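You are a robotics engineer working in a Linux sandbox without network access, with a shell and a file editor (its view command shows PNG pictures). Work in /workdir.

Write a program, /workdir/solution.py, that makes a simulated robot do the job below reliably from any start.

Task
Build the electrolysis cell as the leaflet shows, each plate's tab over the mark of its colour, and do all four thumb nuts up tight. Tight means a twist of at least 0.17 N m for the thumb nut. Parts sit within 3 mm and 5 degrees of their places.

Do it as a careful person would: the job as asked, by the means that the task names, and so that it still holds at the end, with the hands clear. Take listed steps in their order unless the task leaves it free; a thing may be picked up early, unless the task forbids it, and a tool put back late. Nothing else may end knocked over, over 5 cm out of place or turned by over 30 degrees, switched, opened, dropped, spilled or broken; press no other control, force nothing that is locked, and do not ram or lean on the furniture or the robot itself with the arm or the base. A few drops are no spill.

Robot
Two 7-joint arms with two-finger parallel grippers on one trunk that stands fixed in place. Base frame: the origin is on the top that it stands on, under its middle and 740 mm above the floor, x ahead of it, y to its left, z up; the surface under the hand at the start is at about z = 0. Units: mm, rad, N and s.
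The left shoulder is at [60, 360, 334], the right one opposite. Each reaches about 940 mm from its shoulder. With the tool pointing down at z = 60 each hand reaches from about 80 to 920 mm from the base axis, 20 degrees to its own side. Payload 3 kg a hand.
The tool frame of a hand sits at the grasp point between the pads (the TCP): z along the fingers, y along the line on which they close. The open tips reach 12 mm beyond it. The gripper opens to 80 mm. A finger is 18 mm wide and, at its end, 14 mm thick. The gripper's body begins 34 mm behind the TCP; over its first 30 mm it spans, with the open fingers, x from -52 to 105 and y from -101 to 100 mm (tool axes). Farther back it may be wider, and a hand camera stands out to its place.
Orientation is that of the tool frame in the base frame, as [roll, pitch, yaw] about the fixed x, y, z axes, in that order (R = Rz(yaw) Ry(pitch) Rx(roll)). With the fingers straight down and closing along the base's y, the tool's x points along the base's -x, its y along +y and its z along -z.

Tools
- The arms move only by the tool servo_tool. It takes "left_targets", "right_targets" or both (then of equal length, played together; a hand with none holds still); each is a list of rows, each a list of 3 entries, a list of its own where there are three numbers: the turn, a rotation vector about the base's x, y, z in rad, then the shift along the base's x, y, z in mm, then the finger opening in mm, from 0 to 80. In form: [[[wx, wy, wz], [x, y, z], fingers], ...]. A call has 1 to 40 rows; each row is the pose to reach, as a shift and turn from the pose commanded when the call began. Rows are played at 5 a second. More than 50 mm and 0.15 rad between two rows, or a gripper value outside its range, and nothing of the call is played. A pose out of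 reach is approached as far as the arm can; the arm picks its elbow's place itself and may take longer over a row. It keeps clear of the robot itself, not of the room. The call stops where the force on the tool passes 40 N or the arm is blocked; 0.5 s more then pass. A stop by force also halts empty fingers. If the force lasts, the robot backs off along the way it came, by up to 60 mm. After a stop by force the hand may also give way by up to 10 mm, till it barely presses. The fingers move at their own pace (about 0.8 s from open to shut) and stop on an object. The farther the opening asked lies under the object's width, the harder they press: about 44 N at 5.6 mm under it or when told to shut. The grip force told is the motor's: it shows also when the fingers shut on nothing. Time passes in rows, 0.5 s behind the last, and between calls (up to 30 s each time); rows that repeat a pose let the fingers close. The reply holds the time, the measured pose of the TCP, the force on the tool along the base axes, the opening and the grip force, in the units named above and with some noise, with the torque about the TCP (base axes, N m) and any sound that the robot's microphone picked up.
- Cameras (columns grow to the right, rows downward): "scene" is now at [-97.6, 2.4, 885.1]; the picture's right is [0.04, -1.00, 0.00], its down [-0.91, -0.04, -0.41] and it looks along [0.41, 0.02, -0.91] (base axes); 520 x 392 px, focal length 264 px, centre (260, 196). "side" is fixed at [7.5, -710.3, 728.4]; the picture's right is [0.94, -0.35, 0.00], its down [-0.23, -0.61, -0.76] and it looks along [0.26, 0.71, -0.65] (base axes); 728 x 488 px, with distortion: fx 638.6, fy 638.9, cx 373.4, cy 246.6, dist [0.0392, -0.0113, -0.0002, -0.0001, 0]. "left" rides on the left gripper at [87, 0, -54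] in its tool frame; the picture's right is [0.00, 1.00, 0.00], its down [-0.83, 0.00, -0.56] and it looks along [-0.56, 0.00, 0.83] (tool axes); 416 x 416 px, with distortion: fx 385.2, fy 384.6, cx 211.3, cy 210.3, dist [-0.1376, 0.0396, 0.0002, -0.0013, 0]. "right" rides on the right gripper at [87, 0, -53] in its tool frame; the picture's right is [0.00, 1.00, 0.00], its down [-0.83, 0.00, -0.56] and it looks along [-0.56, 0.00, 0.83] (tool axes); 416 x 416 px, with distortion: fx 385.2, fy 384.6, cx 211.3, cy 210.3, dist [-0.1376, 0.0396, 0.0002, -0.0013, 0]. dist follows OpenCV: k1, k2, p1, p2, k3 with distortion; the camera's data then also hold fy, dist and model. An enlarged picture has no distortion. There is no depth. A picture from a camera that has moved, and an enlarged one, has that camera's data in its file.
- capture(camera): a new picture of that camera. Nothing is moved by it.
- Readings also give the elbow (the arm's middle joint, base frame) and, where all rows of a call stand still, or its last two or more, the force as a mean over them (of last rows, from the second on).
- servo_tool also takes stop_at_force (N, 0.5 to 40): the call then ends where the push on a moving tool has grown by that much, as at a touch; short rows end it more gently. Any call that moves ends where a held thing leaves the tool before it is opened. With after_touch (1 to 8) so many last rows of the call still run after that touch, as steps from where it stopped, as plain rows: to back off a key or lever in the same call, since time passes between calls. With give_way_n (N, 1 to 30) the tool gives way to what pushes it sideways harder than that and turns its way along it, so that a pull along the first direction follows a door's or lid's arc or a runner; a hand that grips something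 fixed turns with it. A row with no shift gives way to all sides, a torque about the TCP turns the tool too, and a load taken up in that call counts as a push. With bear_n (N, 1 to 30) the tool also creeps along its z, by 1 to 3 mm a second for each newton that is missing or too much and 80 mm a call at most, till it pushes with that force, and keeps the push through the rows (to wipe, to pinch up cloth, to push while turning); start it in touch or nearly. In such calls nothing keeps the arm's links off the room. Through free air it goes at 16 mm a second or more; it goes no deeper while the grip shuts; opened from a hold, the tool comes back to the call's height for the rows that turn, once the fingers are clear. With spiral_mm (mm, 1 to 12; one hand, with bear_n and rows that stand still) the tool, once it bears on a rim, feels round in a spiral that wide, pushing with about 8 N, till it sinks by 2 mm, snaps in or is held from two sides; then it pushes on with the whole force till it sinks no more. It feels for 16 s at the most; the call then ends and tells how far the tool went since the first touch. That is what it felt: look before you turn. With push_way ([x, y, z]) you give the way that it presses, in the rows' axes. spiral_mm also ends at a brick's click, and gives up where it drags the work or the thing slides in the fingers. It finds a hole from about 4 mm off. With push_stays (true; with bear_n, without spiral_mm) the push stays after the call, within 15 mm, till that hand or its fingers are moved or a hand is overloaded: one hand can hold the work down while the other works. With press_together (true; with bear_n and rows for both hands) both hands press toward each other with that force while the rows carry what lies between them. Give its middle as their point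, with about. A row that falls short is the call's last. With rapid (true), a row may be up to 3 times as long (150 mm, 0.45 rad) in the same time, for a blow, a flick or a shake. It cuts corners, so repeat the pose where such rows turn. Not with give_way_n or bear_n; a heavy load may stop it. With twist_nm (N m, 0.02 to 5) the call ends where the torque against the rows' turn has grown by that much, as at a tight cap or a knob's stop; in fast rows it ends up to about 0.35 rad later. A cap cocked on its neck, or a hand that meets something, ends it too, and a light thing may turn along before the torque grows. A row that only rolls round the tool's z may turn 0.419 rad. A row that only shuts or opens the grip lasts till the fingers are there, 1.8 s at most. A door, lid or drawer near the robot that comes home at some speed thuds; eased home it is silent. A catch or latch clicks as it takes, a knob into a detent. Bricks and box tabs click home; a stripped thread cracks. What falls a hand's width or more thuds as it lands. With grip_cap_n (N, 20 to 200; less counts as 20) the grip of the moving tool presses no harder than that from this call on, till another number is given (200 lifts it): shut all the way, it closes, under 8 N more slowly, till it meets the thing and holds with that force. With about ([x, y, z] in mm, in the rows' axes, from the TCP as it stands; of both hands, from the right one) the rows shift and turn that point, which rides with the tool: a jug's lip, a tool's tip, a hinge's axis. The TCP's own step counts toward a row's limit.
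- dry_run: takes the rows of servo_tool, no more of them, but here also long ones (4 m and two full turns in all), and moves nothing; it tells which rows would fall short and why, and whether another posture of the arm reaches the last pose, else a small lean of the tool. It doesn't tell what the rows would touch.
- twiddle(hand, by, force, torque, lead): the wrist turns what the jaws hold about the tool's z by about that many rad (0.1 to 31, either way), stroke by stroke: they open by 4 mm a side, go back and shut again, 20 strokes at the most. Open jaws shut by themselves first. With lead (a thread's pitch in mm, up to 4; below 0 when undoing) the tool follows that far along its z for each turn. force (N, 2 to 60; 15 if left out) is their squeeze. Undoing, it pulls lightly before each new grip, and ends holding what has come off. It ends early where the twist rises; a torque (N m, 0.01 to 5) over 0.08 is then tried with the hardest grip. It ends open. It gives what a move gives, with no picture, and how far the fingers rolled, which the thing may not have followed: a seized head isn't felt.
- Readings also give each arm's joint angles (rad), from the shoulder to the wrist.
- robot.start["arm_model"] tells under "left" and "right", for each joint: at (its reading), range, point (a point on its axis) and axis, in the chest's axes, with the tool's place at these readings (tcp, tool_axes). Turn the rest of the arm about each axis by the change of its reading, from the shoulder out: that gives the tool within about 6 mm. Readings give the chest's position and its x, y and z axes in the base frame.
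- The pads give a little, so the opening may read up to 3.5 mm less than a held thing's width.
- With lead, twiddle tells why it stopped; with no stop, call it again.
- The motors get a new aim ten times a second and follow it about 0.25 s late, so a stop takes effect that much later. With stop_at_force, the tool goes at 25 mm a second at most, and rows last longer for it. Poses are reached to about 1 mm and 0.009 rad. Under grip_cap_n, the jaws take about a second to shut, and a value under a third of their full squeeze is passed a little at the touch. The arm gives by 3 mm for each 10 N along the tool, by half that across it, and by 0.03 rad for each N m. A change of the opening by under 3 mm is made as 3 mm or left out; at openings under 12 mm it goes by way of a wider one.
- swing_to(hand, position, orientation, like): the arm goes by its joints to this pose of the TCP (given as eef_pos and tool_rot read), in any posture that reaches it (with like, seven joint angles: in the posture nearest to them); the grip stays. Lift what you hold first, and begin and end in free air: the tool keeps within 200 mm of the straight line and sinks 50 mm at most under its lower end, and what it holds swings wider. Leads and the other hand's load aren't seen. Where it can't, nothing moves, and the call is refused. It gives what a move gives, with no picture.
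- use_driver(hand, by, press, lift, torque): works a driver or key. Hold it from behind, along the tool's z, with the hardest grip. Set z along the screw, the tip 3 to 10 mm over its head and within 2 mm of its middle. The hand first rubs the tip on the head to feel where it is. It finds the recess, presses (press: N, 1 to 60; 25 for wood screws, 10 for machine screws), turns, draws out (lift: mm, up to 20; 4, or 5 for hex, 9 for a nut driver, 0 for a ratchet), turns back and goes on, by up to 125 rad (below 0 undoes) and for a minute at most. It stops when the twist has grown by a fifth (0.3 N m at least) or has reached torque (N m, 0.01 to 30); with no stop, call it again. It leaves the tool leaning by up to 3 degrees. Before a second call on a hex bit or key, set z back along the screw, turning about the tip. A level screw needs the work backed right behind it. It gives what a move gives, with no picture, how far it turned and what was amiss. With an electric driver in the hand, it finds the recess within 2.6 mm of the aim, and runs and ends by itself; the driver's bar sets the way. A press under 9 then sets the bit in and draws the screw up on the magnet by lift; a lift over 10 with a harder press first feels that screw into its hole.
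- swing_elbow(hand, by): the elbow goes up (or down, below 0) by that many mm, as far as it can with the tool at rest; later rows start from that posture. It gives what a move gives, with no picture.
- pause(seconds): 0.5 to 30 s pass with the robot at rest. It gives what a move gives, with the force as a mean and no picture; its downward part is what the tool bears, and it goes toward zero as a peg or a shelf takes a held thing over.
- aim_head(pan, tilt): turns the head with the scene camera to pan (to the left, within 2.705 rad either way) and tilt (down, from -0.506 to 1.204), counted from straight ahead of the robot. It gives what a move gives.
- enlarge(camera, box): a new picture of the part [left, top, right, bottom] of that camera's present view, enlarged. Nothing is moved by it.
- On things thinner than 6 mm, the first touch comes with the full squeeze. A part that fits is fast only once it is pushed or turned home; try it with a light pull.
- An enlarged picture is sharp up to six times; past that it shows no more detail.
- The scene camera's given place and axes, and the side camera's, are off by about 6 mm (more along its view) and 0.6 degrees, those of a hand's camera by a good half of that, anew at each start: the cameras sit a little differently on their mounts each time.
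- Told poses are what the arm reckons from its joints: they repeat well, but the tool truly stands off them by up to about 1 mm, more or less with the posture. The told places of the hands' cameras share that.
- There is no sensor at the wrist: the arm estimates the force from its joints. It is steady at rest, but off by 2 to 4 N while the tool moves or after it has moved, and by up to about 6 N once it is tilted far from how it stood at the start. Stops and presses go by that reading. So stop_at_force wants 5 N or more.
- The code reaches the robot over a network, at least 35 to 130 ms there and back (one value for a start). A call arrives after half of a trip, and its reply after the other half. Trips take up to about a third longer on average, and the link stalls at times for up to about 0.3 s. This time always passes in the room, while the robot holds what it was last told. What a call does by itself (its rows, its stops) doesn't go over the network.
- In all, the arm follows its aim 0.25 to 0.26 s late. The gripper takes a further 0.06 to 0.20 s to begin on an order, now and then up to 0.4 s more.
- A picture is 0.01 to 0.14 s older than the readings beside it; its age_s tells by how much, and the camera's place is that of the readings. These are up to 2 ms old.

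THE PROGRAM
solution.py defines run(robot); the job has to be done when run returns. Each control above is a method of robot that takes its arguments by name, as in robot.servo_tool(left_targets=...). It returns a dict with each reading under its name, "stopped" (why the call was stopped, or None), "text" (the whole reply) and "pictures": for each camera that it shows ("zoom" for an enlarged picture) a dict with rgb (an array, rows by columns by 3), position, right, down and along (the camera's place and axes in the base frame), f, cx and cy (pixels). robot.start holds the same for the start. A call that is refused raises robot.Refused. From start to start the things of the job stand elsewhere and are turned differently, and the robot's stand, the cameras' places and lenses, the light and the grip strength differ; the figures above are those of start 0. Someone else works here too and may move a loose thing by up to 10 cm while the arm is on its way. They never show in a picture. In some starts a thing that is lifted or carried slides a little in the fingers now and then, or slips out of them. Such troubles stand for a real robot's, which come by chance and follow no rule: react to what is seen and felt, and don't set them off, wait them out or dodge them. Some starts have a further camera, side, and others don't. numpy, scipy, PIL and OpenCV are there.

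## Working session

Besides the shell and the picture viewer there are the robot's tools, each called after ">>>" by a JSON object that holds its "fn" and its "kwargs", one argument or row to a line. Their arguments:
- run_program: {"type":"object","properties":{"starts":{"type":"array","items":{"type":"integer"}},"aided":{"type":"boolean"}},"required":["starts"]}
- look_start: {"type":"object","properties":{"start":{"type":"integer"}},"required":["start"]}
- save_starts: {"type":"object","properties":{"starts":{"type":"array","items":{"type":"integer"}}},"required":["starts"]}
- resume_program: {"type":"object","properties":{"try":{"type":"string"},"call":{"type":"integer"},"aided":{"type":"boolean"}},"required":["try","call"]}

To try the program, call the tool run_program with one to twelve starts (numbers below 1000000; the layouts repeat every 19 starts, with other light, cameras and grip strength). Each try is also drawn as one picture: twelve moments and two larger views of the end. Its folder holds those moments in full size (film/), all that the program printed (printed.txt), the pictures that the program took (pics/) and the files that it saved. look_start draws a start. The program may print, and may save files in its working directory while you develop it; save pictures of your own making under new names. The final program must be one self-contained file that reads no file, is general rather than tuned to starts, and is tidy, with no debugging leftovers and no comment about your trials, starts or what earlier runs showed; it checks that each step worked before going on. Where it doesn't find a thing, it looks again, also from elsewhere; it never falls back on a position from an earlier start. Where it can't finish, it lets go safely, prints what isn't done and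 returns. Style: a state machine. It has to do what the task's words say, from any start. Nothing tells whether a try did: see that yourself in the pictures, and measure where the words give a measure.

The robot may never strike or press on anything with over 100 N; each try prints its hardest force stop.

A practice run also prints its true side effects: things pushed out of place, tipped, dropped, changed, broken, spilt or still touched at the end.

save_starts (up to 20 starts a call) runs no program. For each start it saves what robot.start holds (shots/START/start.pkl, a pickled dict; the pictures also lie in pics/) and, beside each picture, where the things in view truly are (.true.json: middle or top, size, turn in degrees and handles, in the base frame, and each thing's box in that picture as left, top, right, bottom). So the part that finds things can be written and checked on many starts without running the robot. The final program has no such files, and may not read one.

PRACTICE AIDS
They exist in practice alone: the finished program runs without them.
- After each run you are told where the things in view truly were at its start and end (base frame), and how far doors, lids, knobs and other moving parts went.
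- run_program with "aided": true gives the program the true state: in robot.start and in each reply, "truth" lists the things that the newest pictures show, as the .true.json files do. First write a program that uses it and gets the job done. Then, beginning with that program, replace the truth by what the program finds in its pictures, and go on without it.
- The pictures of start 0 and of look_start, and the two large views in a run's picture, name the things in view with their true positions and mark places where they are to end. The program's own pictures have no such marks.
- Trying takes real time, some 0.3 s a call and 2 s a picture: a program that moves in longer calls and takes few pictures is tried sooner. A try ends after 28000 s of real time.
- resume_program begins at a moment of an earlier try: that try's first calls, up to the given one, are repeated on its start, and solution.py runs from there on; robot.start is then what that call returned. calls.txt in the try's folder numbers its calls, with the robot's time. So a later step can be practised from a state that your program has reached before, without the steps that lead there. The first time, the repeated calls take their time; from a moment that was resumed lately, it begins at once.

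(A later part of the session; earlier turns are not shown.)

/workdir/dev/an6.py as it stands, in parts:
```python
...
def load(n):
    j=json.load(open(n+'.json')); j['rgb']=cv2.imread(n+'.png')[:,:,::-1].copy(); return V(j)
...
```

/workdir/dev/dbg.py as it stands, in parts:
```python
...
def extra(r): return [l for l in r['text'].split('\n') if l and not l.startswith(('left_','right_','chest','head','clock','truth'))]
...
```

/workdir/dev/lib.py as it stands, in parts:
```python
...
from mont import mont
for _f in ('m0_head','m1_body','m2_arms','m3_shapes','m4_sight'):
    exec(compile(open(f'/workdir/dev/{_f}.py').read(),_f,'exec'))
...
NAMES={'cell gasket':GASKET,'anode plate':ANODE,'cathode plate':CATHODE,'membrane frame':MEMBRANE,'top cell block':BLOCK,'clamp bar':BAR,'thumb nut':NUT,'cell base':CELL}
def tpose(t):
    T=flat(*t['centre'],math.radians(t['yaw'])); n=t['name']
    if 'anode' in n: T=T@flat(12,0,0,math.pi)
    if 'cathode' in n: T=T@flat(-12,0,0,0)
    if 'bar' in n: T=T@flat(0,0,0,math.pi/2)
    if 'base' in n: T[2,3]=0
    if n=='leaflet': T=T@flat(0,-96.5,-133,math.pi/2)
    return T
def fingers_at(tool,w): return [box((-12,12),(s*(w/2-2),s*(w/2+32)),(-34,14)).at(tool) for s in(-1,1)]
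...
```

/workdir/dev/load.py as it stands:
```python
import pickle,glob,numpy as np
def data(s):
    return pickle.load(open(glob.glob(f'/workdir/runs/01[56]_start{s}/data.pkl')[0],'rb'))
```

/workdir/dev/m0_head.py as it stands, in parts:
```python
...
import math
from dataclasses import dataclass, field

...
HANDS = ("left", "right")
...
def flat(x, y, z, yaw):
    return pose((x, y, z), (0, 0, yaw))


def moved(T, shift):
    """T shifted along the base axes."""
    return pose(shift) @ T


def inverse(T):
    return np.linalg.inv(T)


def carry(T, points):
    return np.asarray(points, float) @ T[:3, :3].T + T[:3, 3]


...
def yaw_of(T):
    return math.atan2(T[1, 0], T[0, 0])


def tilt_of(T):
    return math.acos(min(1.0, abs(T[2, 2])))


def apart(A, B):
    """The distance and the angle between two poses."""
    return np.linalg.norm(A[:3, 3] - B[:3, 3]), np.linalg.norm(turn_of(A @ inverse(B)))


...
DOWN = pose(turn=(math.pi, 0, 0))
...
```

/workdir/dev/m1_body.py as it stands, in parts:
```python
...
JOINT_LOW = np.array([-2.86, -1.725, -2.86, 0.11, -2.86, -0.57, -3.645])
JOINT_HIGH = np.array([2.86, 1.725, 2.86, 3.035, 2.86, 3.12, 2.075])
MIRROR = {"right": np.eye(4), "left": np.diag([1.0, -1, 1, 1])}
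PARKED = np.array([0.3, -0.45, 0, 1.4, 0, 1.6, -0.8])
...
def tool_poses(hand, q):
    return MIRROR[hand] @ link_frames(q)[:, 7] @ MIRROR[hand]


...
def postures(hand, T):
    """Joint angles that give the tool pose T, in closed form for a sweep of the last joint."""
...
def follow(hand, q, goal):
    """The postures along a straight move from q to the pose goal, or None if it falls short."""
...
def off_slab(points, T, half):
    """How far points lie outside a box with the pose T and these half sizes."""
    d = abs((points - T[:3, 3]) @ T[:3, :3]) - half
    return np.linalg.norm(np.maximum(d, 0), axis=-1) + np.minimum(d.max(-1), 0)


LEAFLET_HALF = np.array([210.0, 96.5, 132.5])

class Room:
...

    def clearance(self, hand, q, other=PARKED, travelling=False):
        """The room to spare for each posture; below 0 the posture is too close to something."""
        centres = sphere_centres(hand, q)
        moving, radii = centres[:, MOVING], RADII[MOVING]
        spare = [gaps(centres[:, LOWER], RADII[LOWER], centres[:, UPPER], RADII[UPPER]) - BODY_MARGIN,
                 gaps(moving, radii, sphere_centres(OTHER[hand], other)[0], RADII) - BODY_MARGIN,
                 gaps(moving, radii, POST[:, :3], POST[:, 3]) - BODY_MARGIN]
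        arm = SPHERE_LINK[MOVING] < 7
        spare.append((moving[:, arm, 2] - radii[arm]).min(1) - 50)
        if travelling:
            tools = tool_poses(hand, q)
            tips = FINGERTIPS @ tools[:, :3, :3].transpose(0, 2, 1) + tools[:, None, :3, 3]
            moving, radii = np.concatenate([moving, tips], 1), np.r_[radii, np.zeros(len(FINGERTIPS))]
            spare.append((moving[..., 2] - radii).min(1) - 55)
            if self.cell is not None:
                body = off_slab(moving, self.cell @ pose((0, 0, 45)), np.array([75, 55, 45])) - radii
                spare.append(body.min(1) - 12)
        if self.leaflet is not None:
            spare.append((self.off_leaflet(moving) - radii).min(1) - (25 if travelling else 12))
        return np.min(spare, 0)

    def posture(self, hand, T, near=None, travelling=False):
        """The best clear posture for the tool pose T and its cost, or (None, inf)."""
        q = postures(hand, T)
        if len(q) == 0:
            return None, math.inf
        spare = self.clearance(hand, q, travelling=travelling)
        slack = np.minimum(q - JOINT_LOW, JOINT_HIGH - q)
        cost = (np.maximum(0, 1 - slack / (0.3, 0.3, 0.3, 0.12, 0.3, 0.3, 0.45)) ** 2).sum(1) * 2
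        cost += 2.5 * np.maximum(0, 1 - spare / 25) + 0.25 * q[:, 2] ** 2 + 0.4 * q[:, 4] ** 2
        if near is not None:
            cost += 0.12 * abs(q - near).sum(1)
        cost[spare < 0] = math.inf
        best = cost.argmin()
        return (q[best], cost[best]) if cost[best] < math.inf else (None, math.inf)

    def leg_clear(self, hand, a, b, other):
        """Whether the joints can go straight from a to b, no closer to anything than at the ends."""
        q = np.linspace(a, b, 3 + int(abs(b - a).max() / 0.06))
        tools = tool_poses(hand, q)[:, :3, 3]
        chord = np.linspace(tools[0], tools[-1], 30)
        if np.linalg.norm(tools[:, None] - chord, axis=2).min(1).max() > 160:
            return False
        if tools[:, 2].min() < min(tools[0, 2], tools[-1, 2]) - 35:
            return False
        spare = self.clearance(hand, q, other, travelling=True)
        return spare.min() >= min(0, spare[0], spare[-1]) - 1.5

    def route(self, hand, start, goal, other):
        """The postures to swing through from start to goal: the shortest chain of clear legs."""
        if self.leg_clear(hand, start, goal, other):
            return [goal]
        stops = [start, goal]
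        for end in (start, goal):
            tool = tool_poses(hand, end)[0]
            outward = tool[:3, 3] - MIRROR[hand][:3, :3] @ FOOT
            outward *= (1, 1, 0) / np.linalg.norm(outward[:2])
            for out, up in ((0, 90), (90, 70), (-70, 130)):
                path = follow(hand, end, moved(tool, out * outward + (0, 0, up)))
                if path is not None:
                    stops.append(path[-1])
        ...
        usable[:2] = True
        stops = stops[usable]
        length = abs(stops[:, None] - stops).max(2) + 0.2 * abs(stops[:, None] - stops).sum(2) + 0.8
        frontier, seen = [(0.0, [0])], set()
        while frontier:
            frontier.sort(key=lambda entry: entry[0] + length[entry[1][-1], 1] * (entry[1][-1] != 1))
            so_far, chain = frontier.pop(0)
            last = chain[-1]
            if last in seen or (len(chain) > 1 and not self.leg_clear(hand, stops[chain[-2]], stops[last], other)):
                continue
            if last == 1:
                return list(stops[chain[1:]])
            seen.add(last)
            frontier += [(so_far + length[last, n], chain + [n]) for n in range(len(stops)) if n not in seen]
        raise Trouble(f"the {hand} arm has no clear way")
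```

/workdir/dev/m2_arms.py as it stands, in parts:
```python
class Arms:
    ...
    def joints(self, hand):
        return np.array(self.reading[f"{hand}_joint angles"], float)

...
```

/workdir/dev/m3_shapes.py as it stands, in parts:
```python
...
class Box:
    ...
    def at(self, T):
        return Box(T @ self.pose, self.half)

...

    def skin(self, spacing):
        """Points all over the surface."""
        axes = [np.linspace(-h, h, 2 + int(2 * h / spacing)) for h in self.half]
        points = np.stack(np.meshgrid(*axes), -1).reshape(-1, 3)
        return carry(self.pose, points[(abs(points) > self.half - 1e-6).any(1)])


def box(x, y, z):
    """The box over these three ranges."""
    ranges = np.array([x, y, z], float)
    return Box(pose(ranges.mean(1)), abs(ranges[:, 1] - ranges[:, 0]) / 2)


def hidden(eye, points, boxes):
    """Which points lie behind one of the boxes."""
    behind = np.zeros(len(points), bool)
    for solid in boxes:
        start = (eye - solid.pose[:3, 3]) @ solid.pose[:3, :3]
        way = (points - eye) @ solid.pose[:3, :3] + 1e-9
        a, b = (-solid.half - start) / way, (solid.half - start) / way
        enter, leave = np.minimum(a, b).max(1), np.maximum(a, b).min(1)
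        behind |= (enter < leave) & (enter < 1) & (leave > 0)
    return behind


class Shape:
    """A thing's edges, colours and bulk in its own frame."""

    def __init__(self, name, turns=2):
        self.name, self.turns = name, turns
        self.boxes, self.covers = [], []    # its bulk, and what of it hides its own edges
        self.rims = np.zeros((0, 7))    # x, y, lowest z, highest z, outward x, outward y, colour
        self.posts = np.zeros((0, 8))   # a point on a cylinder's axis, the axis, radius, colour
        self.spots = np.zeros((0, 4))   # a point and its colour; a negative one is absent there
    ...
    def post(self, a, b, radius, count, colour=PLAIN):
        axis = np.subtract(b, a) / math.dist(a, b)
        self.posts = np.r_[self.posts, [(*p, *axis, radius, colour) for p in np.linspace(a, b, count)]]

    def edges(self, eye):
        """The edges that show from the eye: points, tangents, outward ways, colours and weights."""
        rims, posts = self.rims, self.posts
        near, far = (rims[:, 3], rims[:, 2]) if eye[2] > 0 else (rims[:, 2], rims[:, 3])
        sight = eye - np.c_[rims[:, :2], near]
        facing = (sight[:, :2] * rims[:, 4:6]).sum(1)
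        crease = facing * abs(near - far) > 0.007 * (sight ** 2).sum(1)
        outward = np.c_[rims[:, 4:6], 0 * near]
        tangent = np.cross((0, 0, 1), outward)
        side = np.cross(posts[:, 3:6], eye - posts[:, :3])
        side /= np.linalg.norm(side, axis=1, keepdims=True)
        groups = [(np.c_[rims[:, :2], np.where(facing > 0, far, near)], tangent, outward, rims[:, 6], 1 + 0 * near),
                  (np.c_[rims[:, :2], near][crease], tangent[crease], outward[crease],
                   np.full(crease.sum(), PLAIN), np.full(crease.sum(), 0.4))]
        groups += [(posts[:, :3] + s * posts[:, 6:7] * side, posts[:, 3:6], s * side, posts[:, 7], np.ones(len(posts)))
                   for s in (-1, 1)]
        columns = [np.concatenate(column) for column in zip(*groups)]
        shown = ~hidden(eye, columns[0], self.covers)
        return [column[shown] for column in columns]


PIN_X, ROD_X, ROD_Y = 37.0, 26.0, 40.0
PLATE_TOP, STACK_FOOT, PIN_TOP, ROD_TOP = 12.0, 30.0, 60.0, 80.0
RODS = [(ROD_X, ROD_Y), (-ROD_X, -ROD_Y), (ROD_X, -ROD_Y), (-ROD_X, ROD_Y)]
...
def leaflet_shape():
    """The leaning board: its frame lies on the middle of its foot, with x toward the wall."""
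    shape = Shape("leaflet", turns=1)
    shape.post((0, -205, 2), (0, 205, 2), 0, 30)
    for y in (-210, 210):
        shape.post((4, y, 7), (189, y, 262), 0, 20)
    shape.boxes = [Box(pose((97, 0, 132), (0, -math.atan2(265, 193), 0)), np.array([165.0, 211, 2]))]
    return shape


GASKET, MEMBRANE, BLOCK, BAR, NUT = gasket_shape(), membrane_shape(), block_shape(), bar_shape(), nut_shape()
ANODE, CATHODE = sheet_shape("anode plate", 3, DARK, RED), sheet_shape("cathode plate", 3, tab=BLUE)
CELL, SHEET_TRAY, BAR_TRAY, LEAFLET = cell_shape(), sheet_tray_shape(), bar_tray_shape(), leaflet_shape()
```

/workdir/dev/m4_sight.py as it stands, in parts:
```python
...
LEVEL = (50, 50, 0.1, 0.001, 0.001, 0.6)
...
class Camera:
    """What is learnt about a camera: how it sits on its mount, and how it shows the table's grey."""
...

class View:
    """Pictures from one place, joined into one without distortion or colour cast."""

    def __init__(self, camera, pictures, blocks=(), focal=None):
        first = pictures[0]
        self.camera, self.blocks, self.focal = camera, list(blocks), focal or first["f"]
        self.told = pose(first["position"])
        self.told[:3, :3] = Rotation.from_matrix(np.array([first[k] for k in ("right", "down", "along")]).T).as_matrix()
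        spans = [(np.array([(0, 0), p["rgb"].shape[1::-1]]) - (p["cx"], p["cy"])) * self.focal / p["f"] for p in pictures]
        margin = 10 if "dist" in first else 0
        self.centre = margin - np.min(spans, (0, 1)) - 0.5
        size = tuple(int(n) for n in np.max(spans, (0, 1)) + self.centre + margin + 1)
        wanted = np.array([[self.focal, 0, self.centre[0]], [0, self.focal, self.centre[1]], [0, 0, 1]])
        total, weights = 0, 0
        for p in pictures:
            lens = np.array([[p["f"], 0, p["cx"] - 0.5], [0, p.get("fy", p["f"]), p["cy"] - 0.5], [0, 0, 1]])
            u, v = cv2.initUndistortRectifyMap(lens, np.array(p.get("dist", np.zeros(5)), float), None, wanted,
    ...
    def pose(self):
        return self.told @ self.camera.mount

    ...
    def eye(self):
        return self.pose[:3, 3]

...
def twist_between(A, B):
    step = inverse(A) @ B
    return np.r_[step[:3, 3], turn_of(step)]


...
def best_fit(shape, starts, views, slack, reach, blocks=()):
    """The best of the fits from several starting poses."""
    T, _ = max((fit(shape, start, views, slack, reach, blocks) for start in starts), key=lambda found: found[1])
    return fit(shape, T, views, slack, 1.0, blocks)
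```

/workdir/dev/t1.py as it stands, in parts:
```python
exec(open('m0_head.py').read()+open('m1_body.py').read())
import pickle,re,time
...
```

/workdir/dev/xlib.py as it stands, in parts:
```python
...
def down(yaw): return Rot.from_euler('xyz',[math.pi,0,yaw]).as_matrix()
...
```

```bash
cd /workdir/dev; python3 - <<'E'
s=open('m1_body.py').read()
a=s.index('LEAFLET_HALF'); b=s.index('    def clearance')
s=s[:a]+'''LEAFLET_DEPTH, LEAFLET_WIDTH, LEAFLET_HEIGHT = 193.0, 420.0, 265.0
TABLE_MIDDLE = np.array([330.0, 0, 0])


class Room:
    """What the arms have to keep clear of: each other, the post, the table, the leaflet, the cell."""

    def __init__(self):
        self.leaflet = None
        self.cell = None

    def off_leaflet(self, points):
        """How far points lie from the leaflet's stand and from the wall behind it."""
        half = np.array([LEAFLET_DEPTH, LEAFLET_WIDTH, LEAFLET_HEIGHT]) / 2
        slope = self.leaflet[:3, :3] @ (-half[2], 0, half[0]) / math.hypot(half[0], half[2])
        stand = off_slab(points, self.leaflet @ pose(half * (1, 0, 1)), half)
        stand = np.maximum(stand, (points - self.leaflet[:3, 3]) @ slope - 3)
        return np.minimum(stand, self.leaflet[0, 3] + LEAFLET_DEPTH + 25 - points[..., 0])

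'''+s[b:]
s=s.replace('''        q = postures(hand, T)
        if len(q) == 0:''','''        q = postures(hand, T)
        q = q[abs(q[:, 4]) < 1.9]
        if len(q) == 0:''')
s=s.replace('''    def leg_clear(''','''    def glide(self, hand, q, goal):
        """The posture after a straight move from q to the goal, or None if that is not clear."""
        path = follow(hand, q, goal)
        if path is None or self.clearance(hand, path).min() < min(0, self.clearance(hand, q)[0]) - 3:
            return None
        return path[-1]

    def above(self, hand, q, height):
        """The posture higher up from which the tool can glide to where it is at q, or None."""
        tool = tool_poses(hand, q)[0]
        inward = (TABLE_MIDDLE - tool[:3, 3]) * (1, 1, 0)
        inward /= np.linalg.norm(inward) + 1e-6
        for up, aside in ((1, 0), (1, 0.5), (0.6, 0), (0.6, 0.6), (0.3, 0.3)):
            high = self.glide(hand, q, moved(tool, height * (aside * inward + (0, 0, up))))
            if high is not None:
                return high
        return None

    def roll_range(self, hand, q):
        """How far the tool can roll back and forth about its z by the last joint alone."""
        reaches = []
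        for way in (-1, 1):
            angles = np.arange(1, 30) * 0.2
            sweep = q + np.outer(angles * way * MIRROR[hand][1, 1], np.eye(7)[6])
            clear = (self.clearance(hand, sweep) > 0) & (sweep[:, 6] > JOINT_LOW[6] + 0.4) & (sweep[:, 6] < JOINT_HIGH[6] - 0.4)
            reaches.append(0.2 * np.argmin(clear))
        return reaches

    def leg_clear(''')
s=s.replace('''    def route(self, hand, start, goal, other):
        """The postures to swing through from start to goal: the shortest chain of clear legs."""
        if self.leg_clear(hand, start, goal, other):
            return [goal]
''','''    def route(self, hand, start, goal, other, barred=()):
        """The postures to swing through from start to goal: the shortest chain of clear legs."""
        def usable_leg(a, b):
            refused = any(abs(a - first).max() < 0.1 and abs(b - last).max() < 0.1 for first, last in barred)
            return not refused and self.leg_clear(hand, a, b, other)

        if usable_leg(start, goal):
            return [goal]
''').replace("not self.leg_clear(hand, stops[chain[-2]], stops[last], other)","not usable_leg(stops[chain[-2]], stops[last])")
open('m1_body.py','w').write(s)

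s=open('m3_shapes.py').read()
a=s.index('    def skin'); b=s.index('def box(')
s=s[:a]+'''    def wires(self):
        """Points along the twelve edges."""
        lines = []
        for axis, a, b in itertools.product(range(3), (-1, 1), (-1, 1)):
            steps = np.linspace(-1, 1, 2 + int(self.half[axis] / 1.5))
            lines.append(np.roll(np.c_[steps, a + 0 * steps, b + 0 * steps], axis, 1))
        return carry(self.pose, np.concatenate(lines) * self.half)


'''+s[b:]
a=s.index('def hidden'); b=s.index('class Shape')
s=s[:a]+'''def crossings(starts, ways, solid):
    """Where lines enter and leave a box, in units of their ways."""
    starts = (starts - solid.pose[:3, 3]) @ solid.pose[:3, :3]
    ways = ways @ solid.pose[:3, :3] + 1e-9
    a, b = (-solid.half - starts) / ways, (solid.half - starts) / ways
    return np.minimum(a, b).max(-1), np.maximum(a, b).min(-1)


def hidden(eye, points, boxes):
    """Which points lie behind one of the boxes."""
    behind = np.zeros(len(points), bool)
    for solid in boxes:
        enter, leave = crossings(eye, points - eye, solid)
        behind |= (enter < leave) & (enter < 1) & (leave > 0)
    return behind


'''+s[b:]
s=s.replace('''    def edges(self, eye):''','''    def bulk(self, T):
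        return [solid.at(T) for solid in self.boxes]

    def edges(self, eye):''')
s=s.replace('''    shape.post((0, -205, 2), (0, 205, 2), 0, 30)
    for y in (-210, 210):
        shape.post((4, y, 7), (189, y, 262), 0, 20)
    shape.boxes = [Box(pose((97, 0, 132), (0, -math.atan2(265, 193), 0)), np.array([165.0, 211, 2]))]
''','''    side, slope = LEAFLET_WIDTH / 2, math.atan2(LEAFLET_HEIGHT, LEAFLET_DEPTH)
    shape.post((0, 5 - side, 2), (0, side - 5, 2), 0, 30)
    for y in (-side, side):
        shape.post((4, y, 7), (LEAFLET_DEPTH - 4, y, LEAFLET_HEIGHT - 3), 0, 20)
    board = box((0, math.hypot(LEAFLET_DEPTH, LEAFLET_HEIGHT)), (-side, side), (-2, 2))
    shape.boxes = [board.at(pose(turn=(0, -slope, 0)))]
''')
open('m3_shapes.py','w').write(s)

s=open('m4_sight.py').read()
s=s.replace('''class View:
    """Pictures from one place, joined into one without distortion or colour cast."""

    def __init__(self, camera, pictures, blocks=(), focal=None):
        first = pictures[0]
        self.camera, self.blocks, self.focal = camera, list(blocks), focal or first["f"]
        self.told = pose(first["position"])
        self.told[:3, :3] = Rotation.from_matrix(np.array([first[k] for k in ("right", "down", "along")]).T).as_matrix()
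''','''def told_pose(picture):
    T = pose(picture["position"])
    T[:3, :3] = Rotation.from_matrix(np.array([picture[axis] for axis in ("right", "down", "along")]).T).as_matrix()
    return T


class View:
    """Pictures from one place, joined into one without distortion or colour cast."""

    def __init__(self, camera, pictures, blocks=(), focal=None, told=None):
        first = pictures[0]
        self.camera, self.blocks, self.focal = camera, list(blocks), focal or first["f"]
        self.told = told_pose(first) if told is None else told
''')
open('m4_sight.py','w').write(s)
E
cat > m5_plan.py <<'E'


# ---------------------------------------------------------------- planning grips

TIP = 12.0              # how far the fingertips reach beyond the TCP
TIP_GAP = 0.7           # what they keep free of a surface below them
LOW_LOOK, HIGH_LOOK = 45.0, 65.0
DETOUR = 9.0            # the cost of setting a part down and taking it anew
DOWNWARD = np.array([0, 0, -1.0])
TABLE = box((-300, 1000), (-1000, 1000), (-50, 0))
GRIP_DEPTH = {GASKET: 3.5, ANODE: 3.5, MEMBRANE: 3.5, CATHODE: 3.5, BLOCK: 5.0, BAR: 9.0, NUT: 7.0}
GRIP_WIDTH = {GASKET: 56, ANODE: 56, MEMBRANE: 56, CATHODE: 56, BLOCK: 56, BAR: 16, NUT: 24}
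SQUEEZE = {GASKET: 20, ANODE: 20, MEMBRANE: 20, CATHODE: 20, BLOCK: 30, BAR: 30, NUT: 30}


def gripper(tool, closed, opened):
    """The room that the gripper takes, with a margin, while the fingers go between two openings."""
    boxes = [box((-34, 34), (-103, 103), (-100, -31.5)), box((-54, 107), (-52, 52), (-100, -31.5))]
    for side in (-1, 1):
        for x, thickness, z in ((10.5, 15, (-7, TIP + TIP_GAP)), (12, 22, (-20, -7)), (12, 29, (-32, -20))):
            boxes.append(box((-x, x), (side * (closed / 2 - 1), side * (opened / 2 + thickness)), z))
    return [solid.at(tool) for solid in boxes]


def first_hit(points, way, boxes):
    """How far the points can go along the way before one of them enters a box."""
    nearest = math.inf
    for solid in boxes:
        enter, leave = crossings(points, way, solid)
        nearest = enter[enter < leave].min(initial=nearest)
    return nearest


class Clutter:
    """The things around a place."""

    def __init__(self, boxes, place, radius=160.0):
        self.boxes = [TABLE] + [b for b in boxes if off_slab(np.asarray(place), b.pose, b.half) < radius]
        points = np.concatenate([np.zeros((0, 3))] + [b.wires() for b in self.boxes[1:]])
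        self.points = points[np.linalg.norm((points - place)[:, :2], axis=1) < radius]

    def leeway(self, boxes, way):
        """How far the boxes can go along the way; below 0 they have gone too far already."""
        corners = np.concatenate([solid.corners() for solid in boxes])
        return min(first_hit(corners, way, self.boxes), first_hit(self.points, -way, boxes))


@dataclass
class Step:
    """A part of the cell and its seats in the cell's frame, which differ only by the part's symmetry."""
    shape: Shape
    seats: list
    highest: float      # how far above its seat the part is guided well enough to be let go


def assembly():
    steps, foot = [], STACK_FOOT
    for shape, yaws in ((GASKET, (0, 1)), (ANODE, (1,)), (MEMBRANE, (0, 1)), (CATHODE, (0,)),
                        (GASKET, (0, 1)), (BLOCK, (0, 1))):
        half = shape.boxes[0].half[2]
        steps.append(Step(shape, [flat(0, 0, foot + half, yaw * math.pi) for yaw in yaws], PIN_TOP - 4 - foot))
        foot += 2 * half
    steps += [Step(BAR, [flat(x, 0, foot + 4, yaw * math.pi / 2) for yaw in (1, -1)], 9) for x in (ROD_X, -ROD_X)]
    steps += [Step(NUT, [flat(x, y, foot + 15.5, yaw * math.pi / 6) for yaw in range(12)], 0) for x, y in RODS]
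    return steps


def face_up(shape, T):
    """The same pose of a part, but with its z up if both its faces are alike."""
    return T @ DOWN if T[2, 2] < 0 and shape not in (NUT, BLOCK) else T


@dataclass
class Reach:
    """A pose of a hand's tool, and the posture above it that leads there."""
    hand: str
    tool: np.ndarray
    cost: float
    high: np.ndarray = None
    width: float = 0.0
    opening: float = 0.0
    on_floor: bool = False


class Planner:
    """Chooses how parts are taken, put on the cell and set down."""

    def __init__(self, room):
        self.room = room
        self.joints = {hand: PARKED for hand in HANDS}

    def cheapest(self, options, back, extra=None):
        """The option that costs least with its posture; back(tool) is how the tool draws back."""
        best = None
        for option in sorted(options, key=lambda entry: entry.cost):
            limit = best.cost if best else math.inf
            if option.cost >= limit:
                break
            q, cost = self.room.posture(option.hand, option.tool, self.joints[option.hand])
            cost += option.cost
            if extra and cost < limit:
                cost += extra(option, q)
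            if cost >= limit:
                continue
            low = self.room.glide(option.hand, q, moved(option.tool, back(option.tool)))
            high = None if low is None else self.room.above(option.hand, low, HIGH_LOOK)
            if high is not None:
                best = replace(option, cost=cost, high=high)
        return best

    def placing(self, step, hand, held, boxes):
        """How the hand, with the part at held in its frame, puts it on the cell; None if it can't."""
        if (step.shape is NUT and held[2, 2] > -0.998) or held[2, 2] > -0.85:
            return None
        clutter, width = Clutter(boxes, self.room.cell[:3, 3]), GRIP_WIDTH[step.shape]
        options = []
        for seat in step.seats:
            tool = self.room.cell @ seat @ inverse(held)
            lift = max(0, -clutter.leeway(gripper(tool, width, width + 8), DOWNWARD))
            if lift <= step.highest + 1:
                options.append(Reach(hand, moved(tool, (0, 0, lift)), 0.04 * lift, opening=width + 8))

        def turning(option, q):
            back, forth = self.room.roll_range(hand, q)
            return math.inf if back + forth < 1.2 else 0.6 * max(0, 3.6 - forth)

        return self.cheapest(options, lambda tool: (0, 0, 25), turning if step.shape is NUT else None)

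    def grips(self, shape, T, clutter):
        """Tool poses, with their costs, at which the fingers can close on the part at T."""
        if shape is not NUT:
            lying_flat = abs(T[2, 1]) < abs(T[2, 2])
            closings = [T[:3, 1 if lying_flat else 2]]
        elif tilt_of(T) < 0.1:
            closings = [flat(0, 0, 0, yaw * math.pi / 12)[:3, 0] for yaw in range(12)]
        else:
            level = np.cross(T[:3, 2], DOWNWARD) / math.sin(tilt_of(T))
            closings = [pose(turn=angle * T[:3, 2])[:3, :3] @ level for angle in (0, -0.4, 0.4)]
        closings += [c * (1, 1, 0) / math.hypot(*c[:2]) for c in closings if abs(c[2]) > 0.03 and shape is not NUT]
        wires = np.concatenate([solid.wires() for solid in shape.bulk(T)])
        for closing in closings + [-c for c in closings]:
            along = np.cross(closing, DOWNWARD) / math.hypot(*closing[:2])
            plumb = np.c_[along, closing, np.cross(along, closing)]
            normal = T[:3, 2] @ plumb
            square = math.atan(normal[0] / normal[2]) if abs(normal[2]) > 0.01 else 0.0
            for pitch in [p for p in (0, -0.2, 0.2, -0.4, 0.4, -0.6, 0.6) if abs(p - square) > 0.05] + [square]:
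                tool = pose(T[:3, 3])
                tool[:3, :3] = plumb @ pose(turn=(0, pitch, 0))[:3, :3]
                askew = math.acos(np.clip(-tool[:3, 2] @ T[:3, 2], -1, 1))
                for offset in (0,) if shape is NUT else (0, -8, 8, -17, 17, -27, 27):
                    cost = 0.04 * abs(offset) + tilt_of(tool) + 3 * askew
                    yield from self.closing_on(shape, wires, moved(tool, offset * T[:3, 0]), cost, clutter)

    @staticmethod
    def closing_on(shape, wires, tool, cost, clutter):
        """Centres the tool on the part and lowers it as far as is good or the clutter lets it."""
        points = carry(inverse(tool), wires)
        points = points[abs(points[:, 0]) < 7]
        low, high = points[:, 1].min(), points[:, 1].max()
        sides = [points[abs(points[:, 1] - y) < 0.9, 2] for y in (low, high)]
        tops = [side.min() for side in sides]
        depth = GRIP_DEPTH[shape] - shape.boxes[0].corners()[:, 2].max()
        depth = max(depth, min(8, depth + abs(tops[0] - tops[1]) / 2))
        tool = tool @ pose((0, (low + high) / 2, max(tops) - depth))
        for play in (5, 2.5):
            opening = high - low + 2 * play
            leeway = clutter.leeway(gripper(tool, high - low, opening), tool[:3, 2])
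            overlap = TIP - depth + min(0, leeway)
            if overlap > 1.5:
                total = cost + 0.15 * min(-min(0, leeway), 8) + 1.5 / overlap + 0.3 * (5 - play)
                yield Reach("", tool @ pose((0, 0, min(0, leeway))), total, None, high - low, opening, overlap < 5)
            if leeway >= 0:
                break

    def picking(self, step, T, boxes, cell_boxes, penalties):
        """The best grip on the part at T, given what it costs to use each hand; None if there is none."""
        onward = {}

        def placing_cost(option, q):
            held = inverse(option.tool) @ T
            if step.shape is NUT:
                held = DOWN @ pose((0, 0, -GRIP_DEPTH[NUT])) if held[2, 2] < -0.998 else np.eye(4)
            key = (option.hand, *np.round(held[:3, 3] / 4), *np.round(held[:3, :3].ravel() * 12))
            if key not in onward:
                placing = self.placing(step, option.hand, held, cell_boxes)
                onward[key] = min(placing.cost, DETOUR) if placing else DETOUR
            return onward[key]

        grips = list(self.grips(step.shape, T, Clutter(boxes, T[:3, 3])))
        options = [replace(grip, hand=hand, cost=grip.cost + penalties[hand]) for grip in grips for hand in HANDS]
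        return self.cheapest(options, lambda tool: -LOW_LOOK * tool[:3, 2], placing_cost)
E
sed -i 's/from dataclasses import dataclass, field/from dataclasses import dataclass, replace/' m0_head.py
sed -i "s/'m4_sight')/'m4_sight','m5_plan')/" lib.py
cat > t9.py <<'E'
from lib import *
import time,json
R=pickle.load(open('t3.pkl','rb')); S6=pickle.load(open('t6.pkl','rb'))
def layout(s):
    D=data(s); truth=D[0]['truth']; room=Room(); things=[]
    for t in truth:
        T=tpose(t); sh=NAMES.get(t['name'])
        if t['name']=='leaflet': room.leaflet=T
        elif sh is CELL: room.cell=T
        else:
            T[2,3]=np.mean(t['foot_top_z'])
            if t['tilt']:
                r=min([r for r in R if r['s']==s and r['name']==sh.name],key=lambda r:apart(r['T'],T)[0]); T=face_up(sh,r['T1'] if r['a1']>r['a'] else r['T']).copy()
            things.append([sh,T])
    C=S6[s,'cell base'][0][0]; d=(room.cell-C)[:3,3]*(1,1,0)
    fixed=LEAFLET.bulk(room.leaflet)+CELL.bulk(room.cell)
    for sh in(SHEET_TRAY,BAR_TRAY):
        T=moved(S6[s,sh.name][0][0],d); T=flat(*T[:2,3],0,yaw_of(T))
        V=[]
        for x in D:
            if x['tag'].startswith('high') and np.linalg.norm((x['tool']-T)[:2,3])<120:
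                c=Camera(); c.mount,c.grey=M[s,x['hand']]; V.append(View(c,[x['pic']],fingers_at(x['tool'],80)))
        T2,a=best_fit(sh,[T@flat(x,y,0,0) for x in(-4,0,4) for y in(-4,0,4)],V,LEVEL,3,[b for q,P in things for b in q.bulk(P)]) if V else (T,0)
        print(' tray',len(V),round(a,2),twist_between(T,T2)[[0,1,5]]*(1,1,57),end='')
        fixed+=sh.bulk(T2)
    print()
    return room,things,fixed
M=pickle.load(open('mounts.pkl','rb'))
if __name__=='__main__':
  for s in [int(a) for a in sys.argv[1:]] or range(1,17):
    print(s,end=''); room,things,fixed=layout(s); P=Planner(room); placed=[]; line=''
    for step in assembly():
        t0=time.time(); best=None
        for k,(sh,T) in enumerate(things):
            if sh is not step.shape: continue
            boxes=fixed+placed+[b for j,(q,X) in enumerate(things) if j!=k for b in q.bulk(X)]
            drop=Clutter(boxes,T[:3,3]).leeway(sh.bulk(T),DOWNWARD)
            if abs(drop)<3: T=moved(T,(0,0,-drop))
            g=P.picking(step,T,boxes,CELL.bulk(room.cell)+placed,{'left':0,'right':0})
            c=g.cost if g else 999
            if best is None or c<best[0]: best=(c,k,g,T)
        c,k,g,T=best; things.pop(k); placed+=step.shape.bulk(room.cell@step.seats[0])
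        line+=f" {step.shape.name[:4]}{'/%d'%math.degrees(tilt_of(T)) if tilt_of(T)>.1 else ''}:"+(f"{g.hand[0]}{c:.1f}"+(f"t{math.degrees(tilt_of(g.tool)):.0f}" if tilt_of(g.tool)>.05 else '')+('f' if g.on_floor else '') if g else f'NONE{T[:3,3].round()}')+f"({time.time()-t0:.0f}s)"
    print(line,flush=True)
E
python3 t9.py 1 2 3 4
```

```text
1Traceback (most recent call last):
  File "/workdir/dev/t9.py", line 31, in <module>
    print(s,end=''); room,things,fixed=layout(s); P=Planner(room); placed=[]; line=''
                                       ~~~~~~^^^
  File "/workdir/dev/t9.py", line 23, in layout
    T2,a=best_fit(sh,[T@flat(x,y,0,0) for x in(-4,0,4) for y in(-4,0,4)],V,LEVEL,3,[b for q,P in things for b in q.bulk(P)]) if V else (T,0)
         ~~~~~~~~^^^^^^^^^^^^^^^^^^^^^^^^^^^^^^^^^^^^^^^^^^^^^^^^^^^^^^^^^^^^^^^^^^^^^^^^^^^^^^^^^^^^^^^^^^^^^^^^^^^^^^^^^^^
  File "m4_sight", line 282, in best_fit
  File "m4_sight", line 282, in <genexpr>
  File "m4_sight", line 209, in fit
  File "m4_sight", line 222, in agreement
IndexError: index -522 is out of bounds for axis 0 with size 436
```

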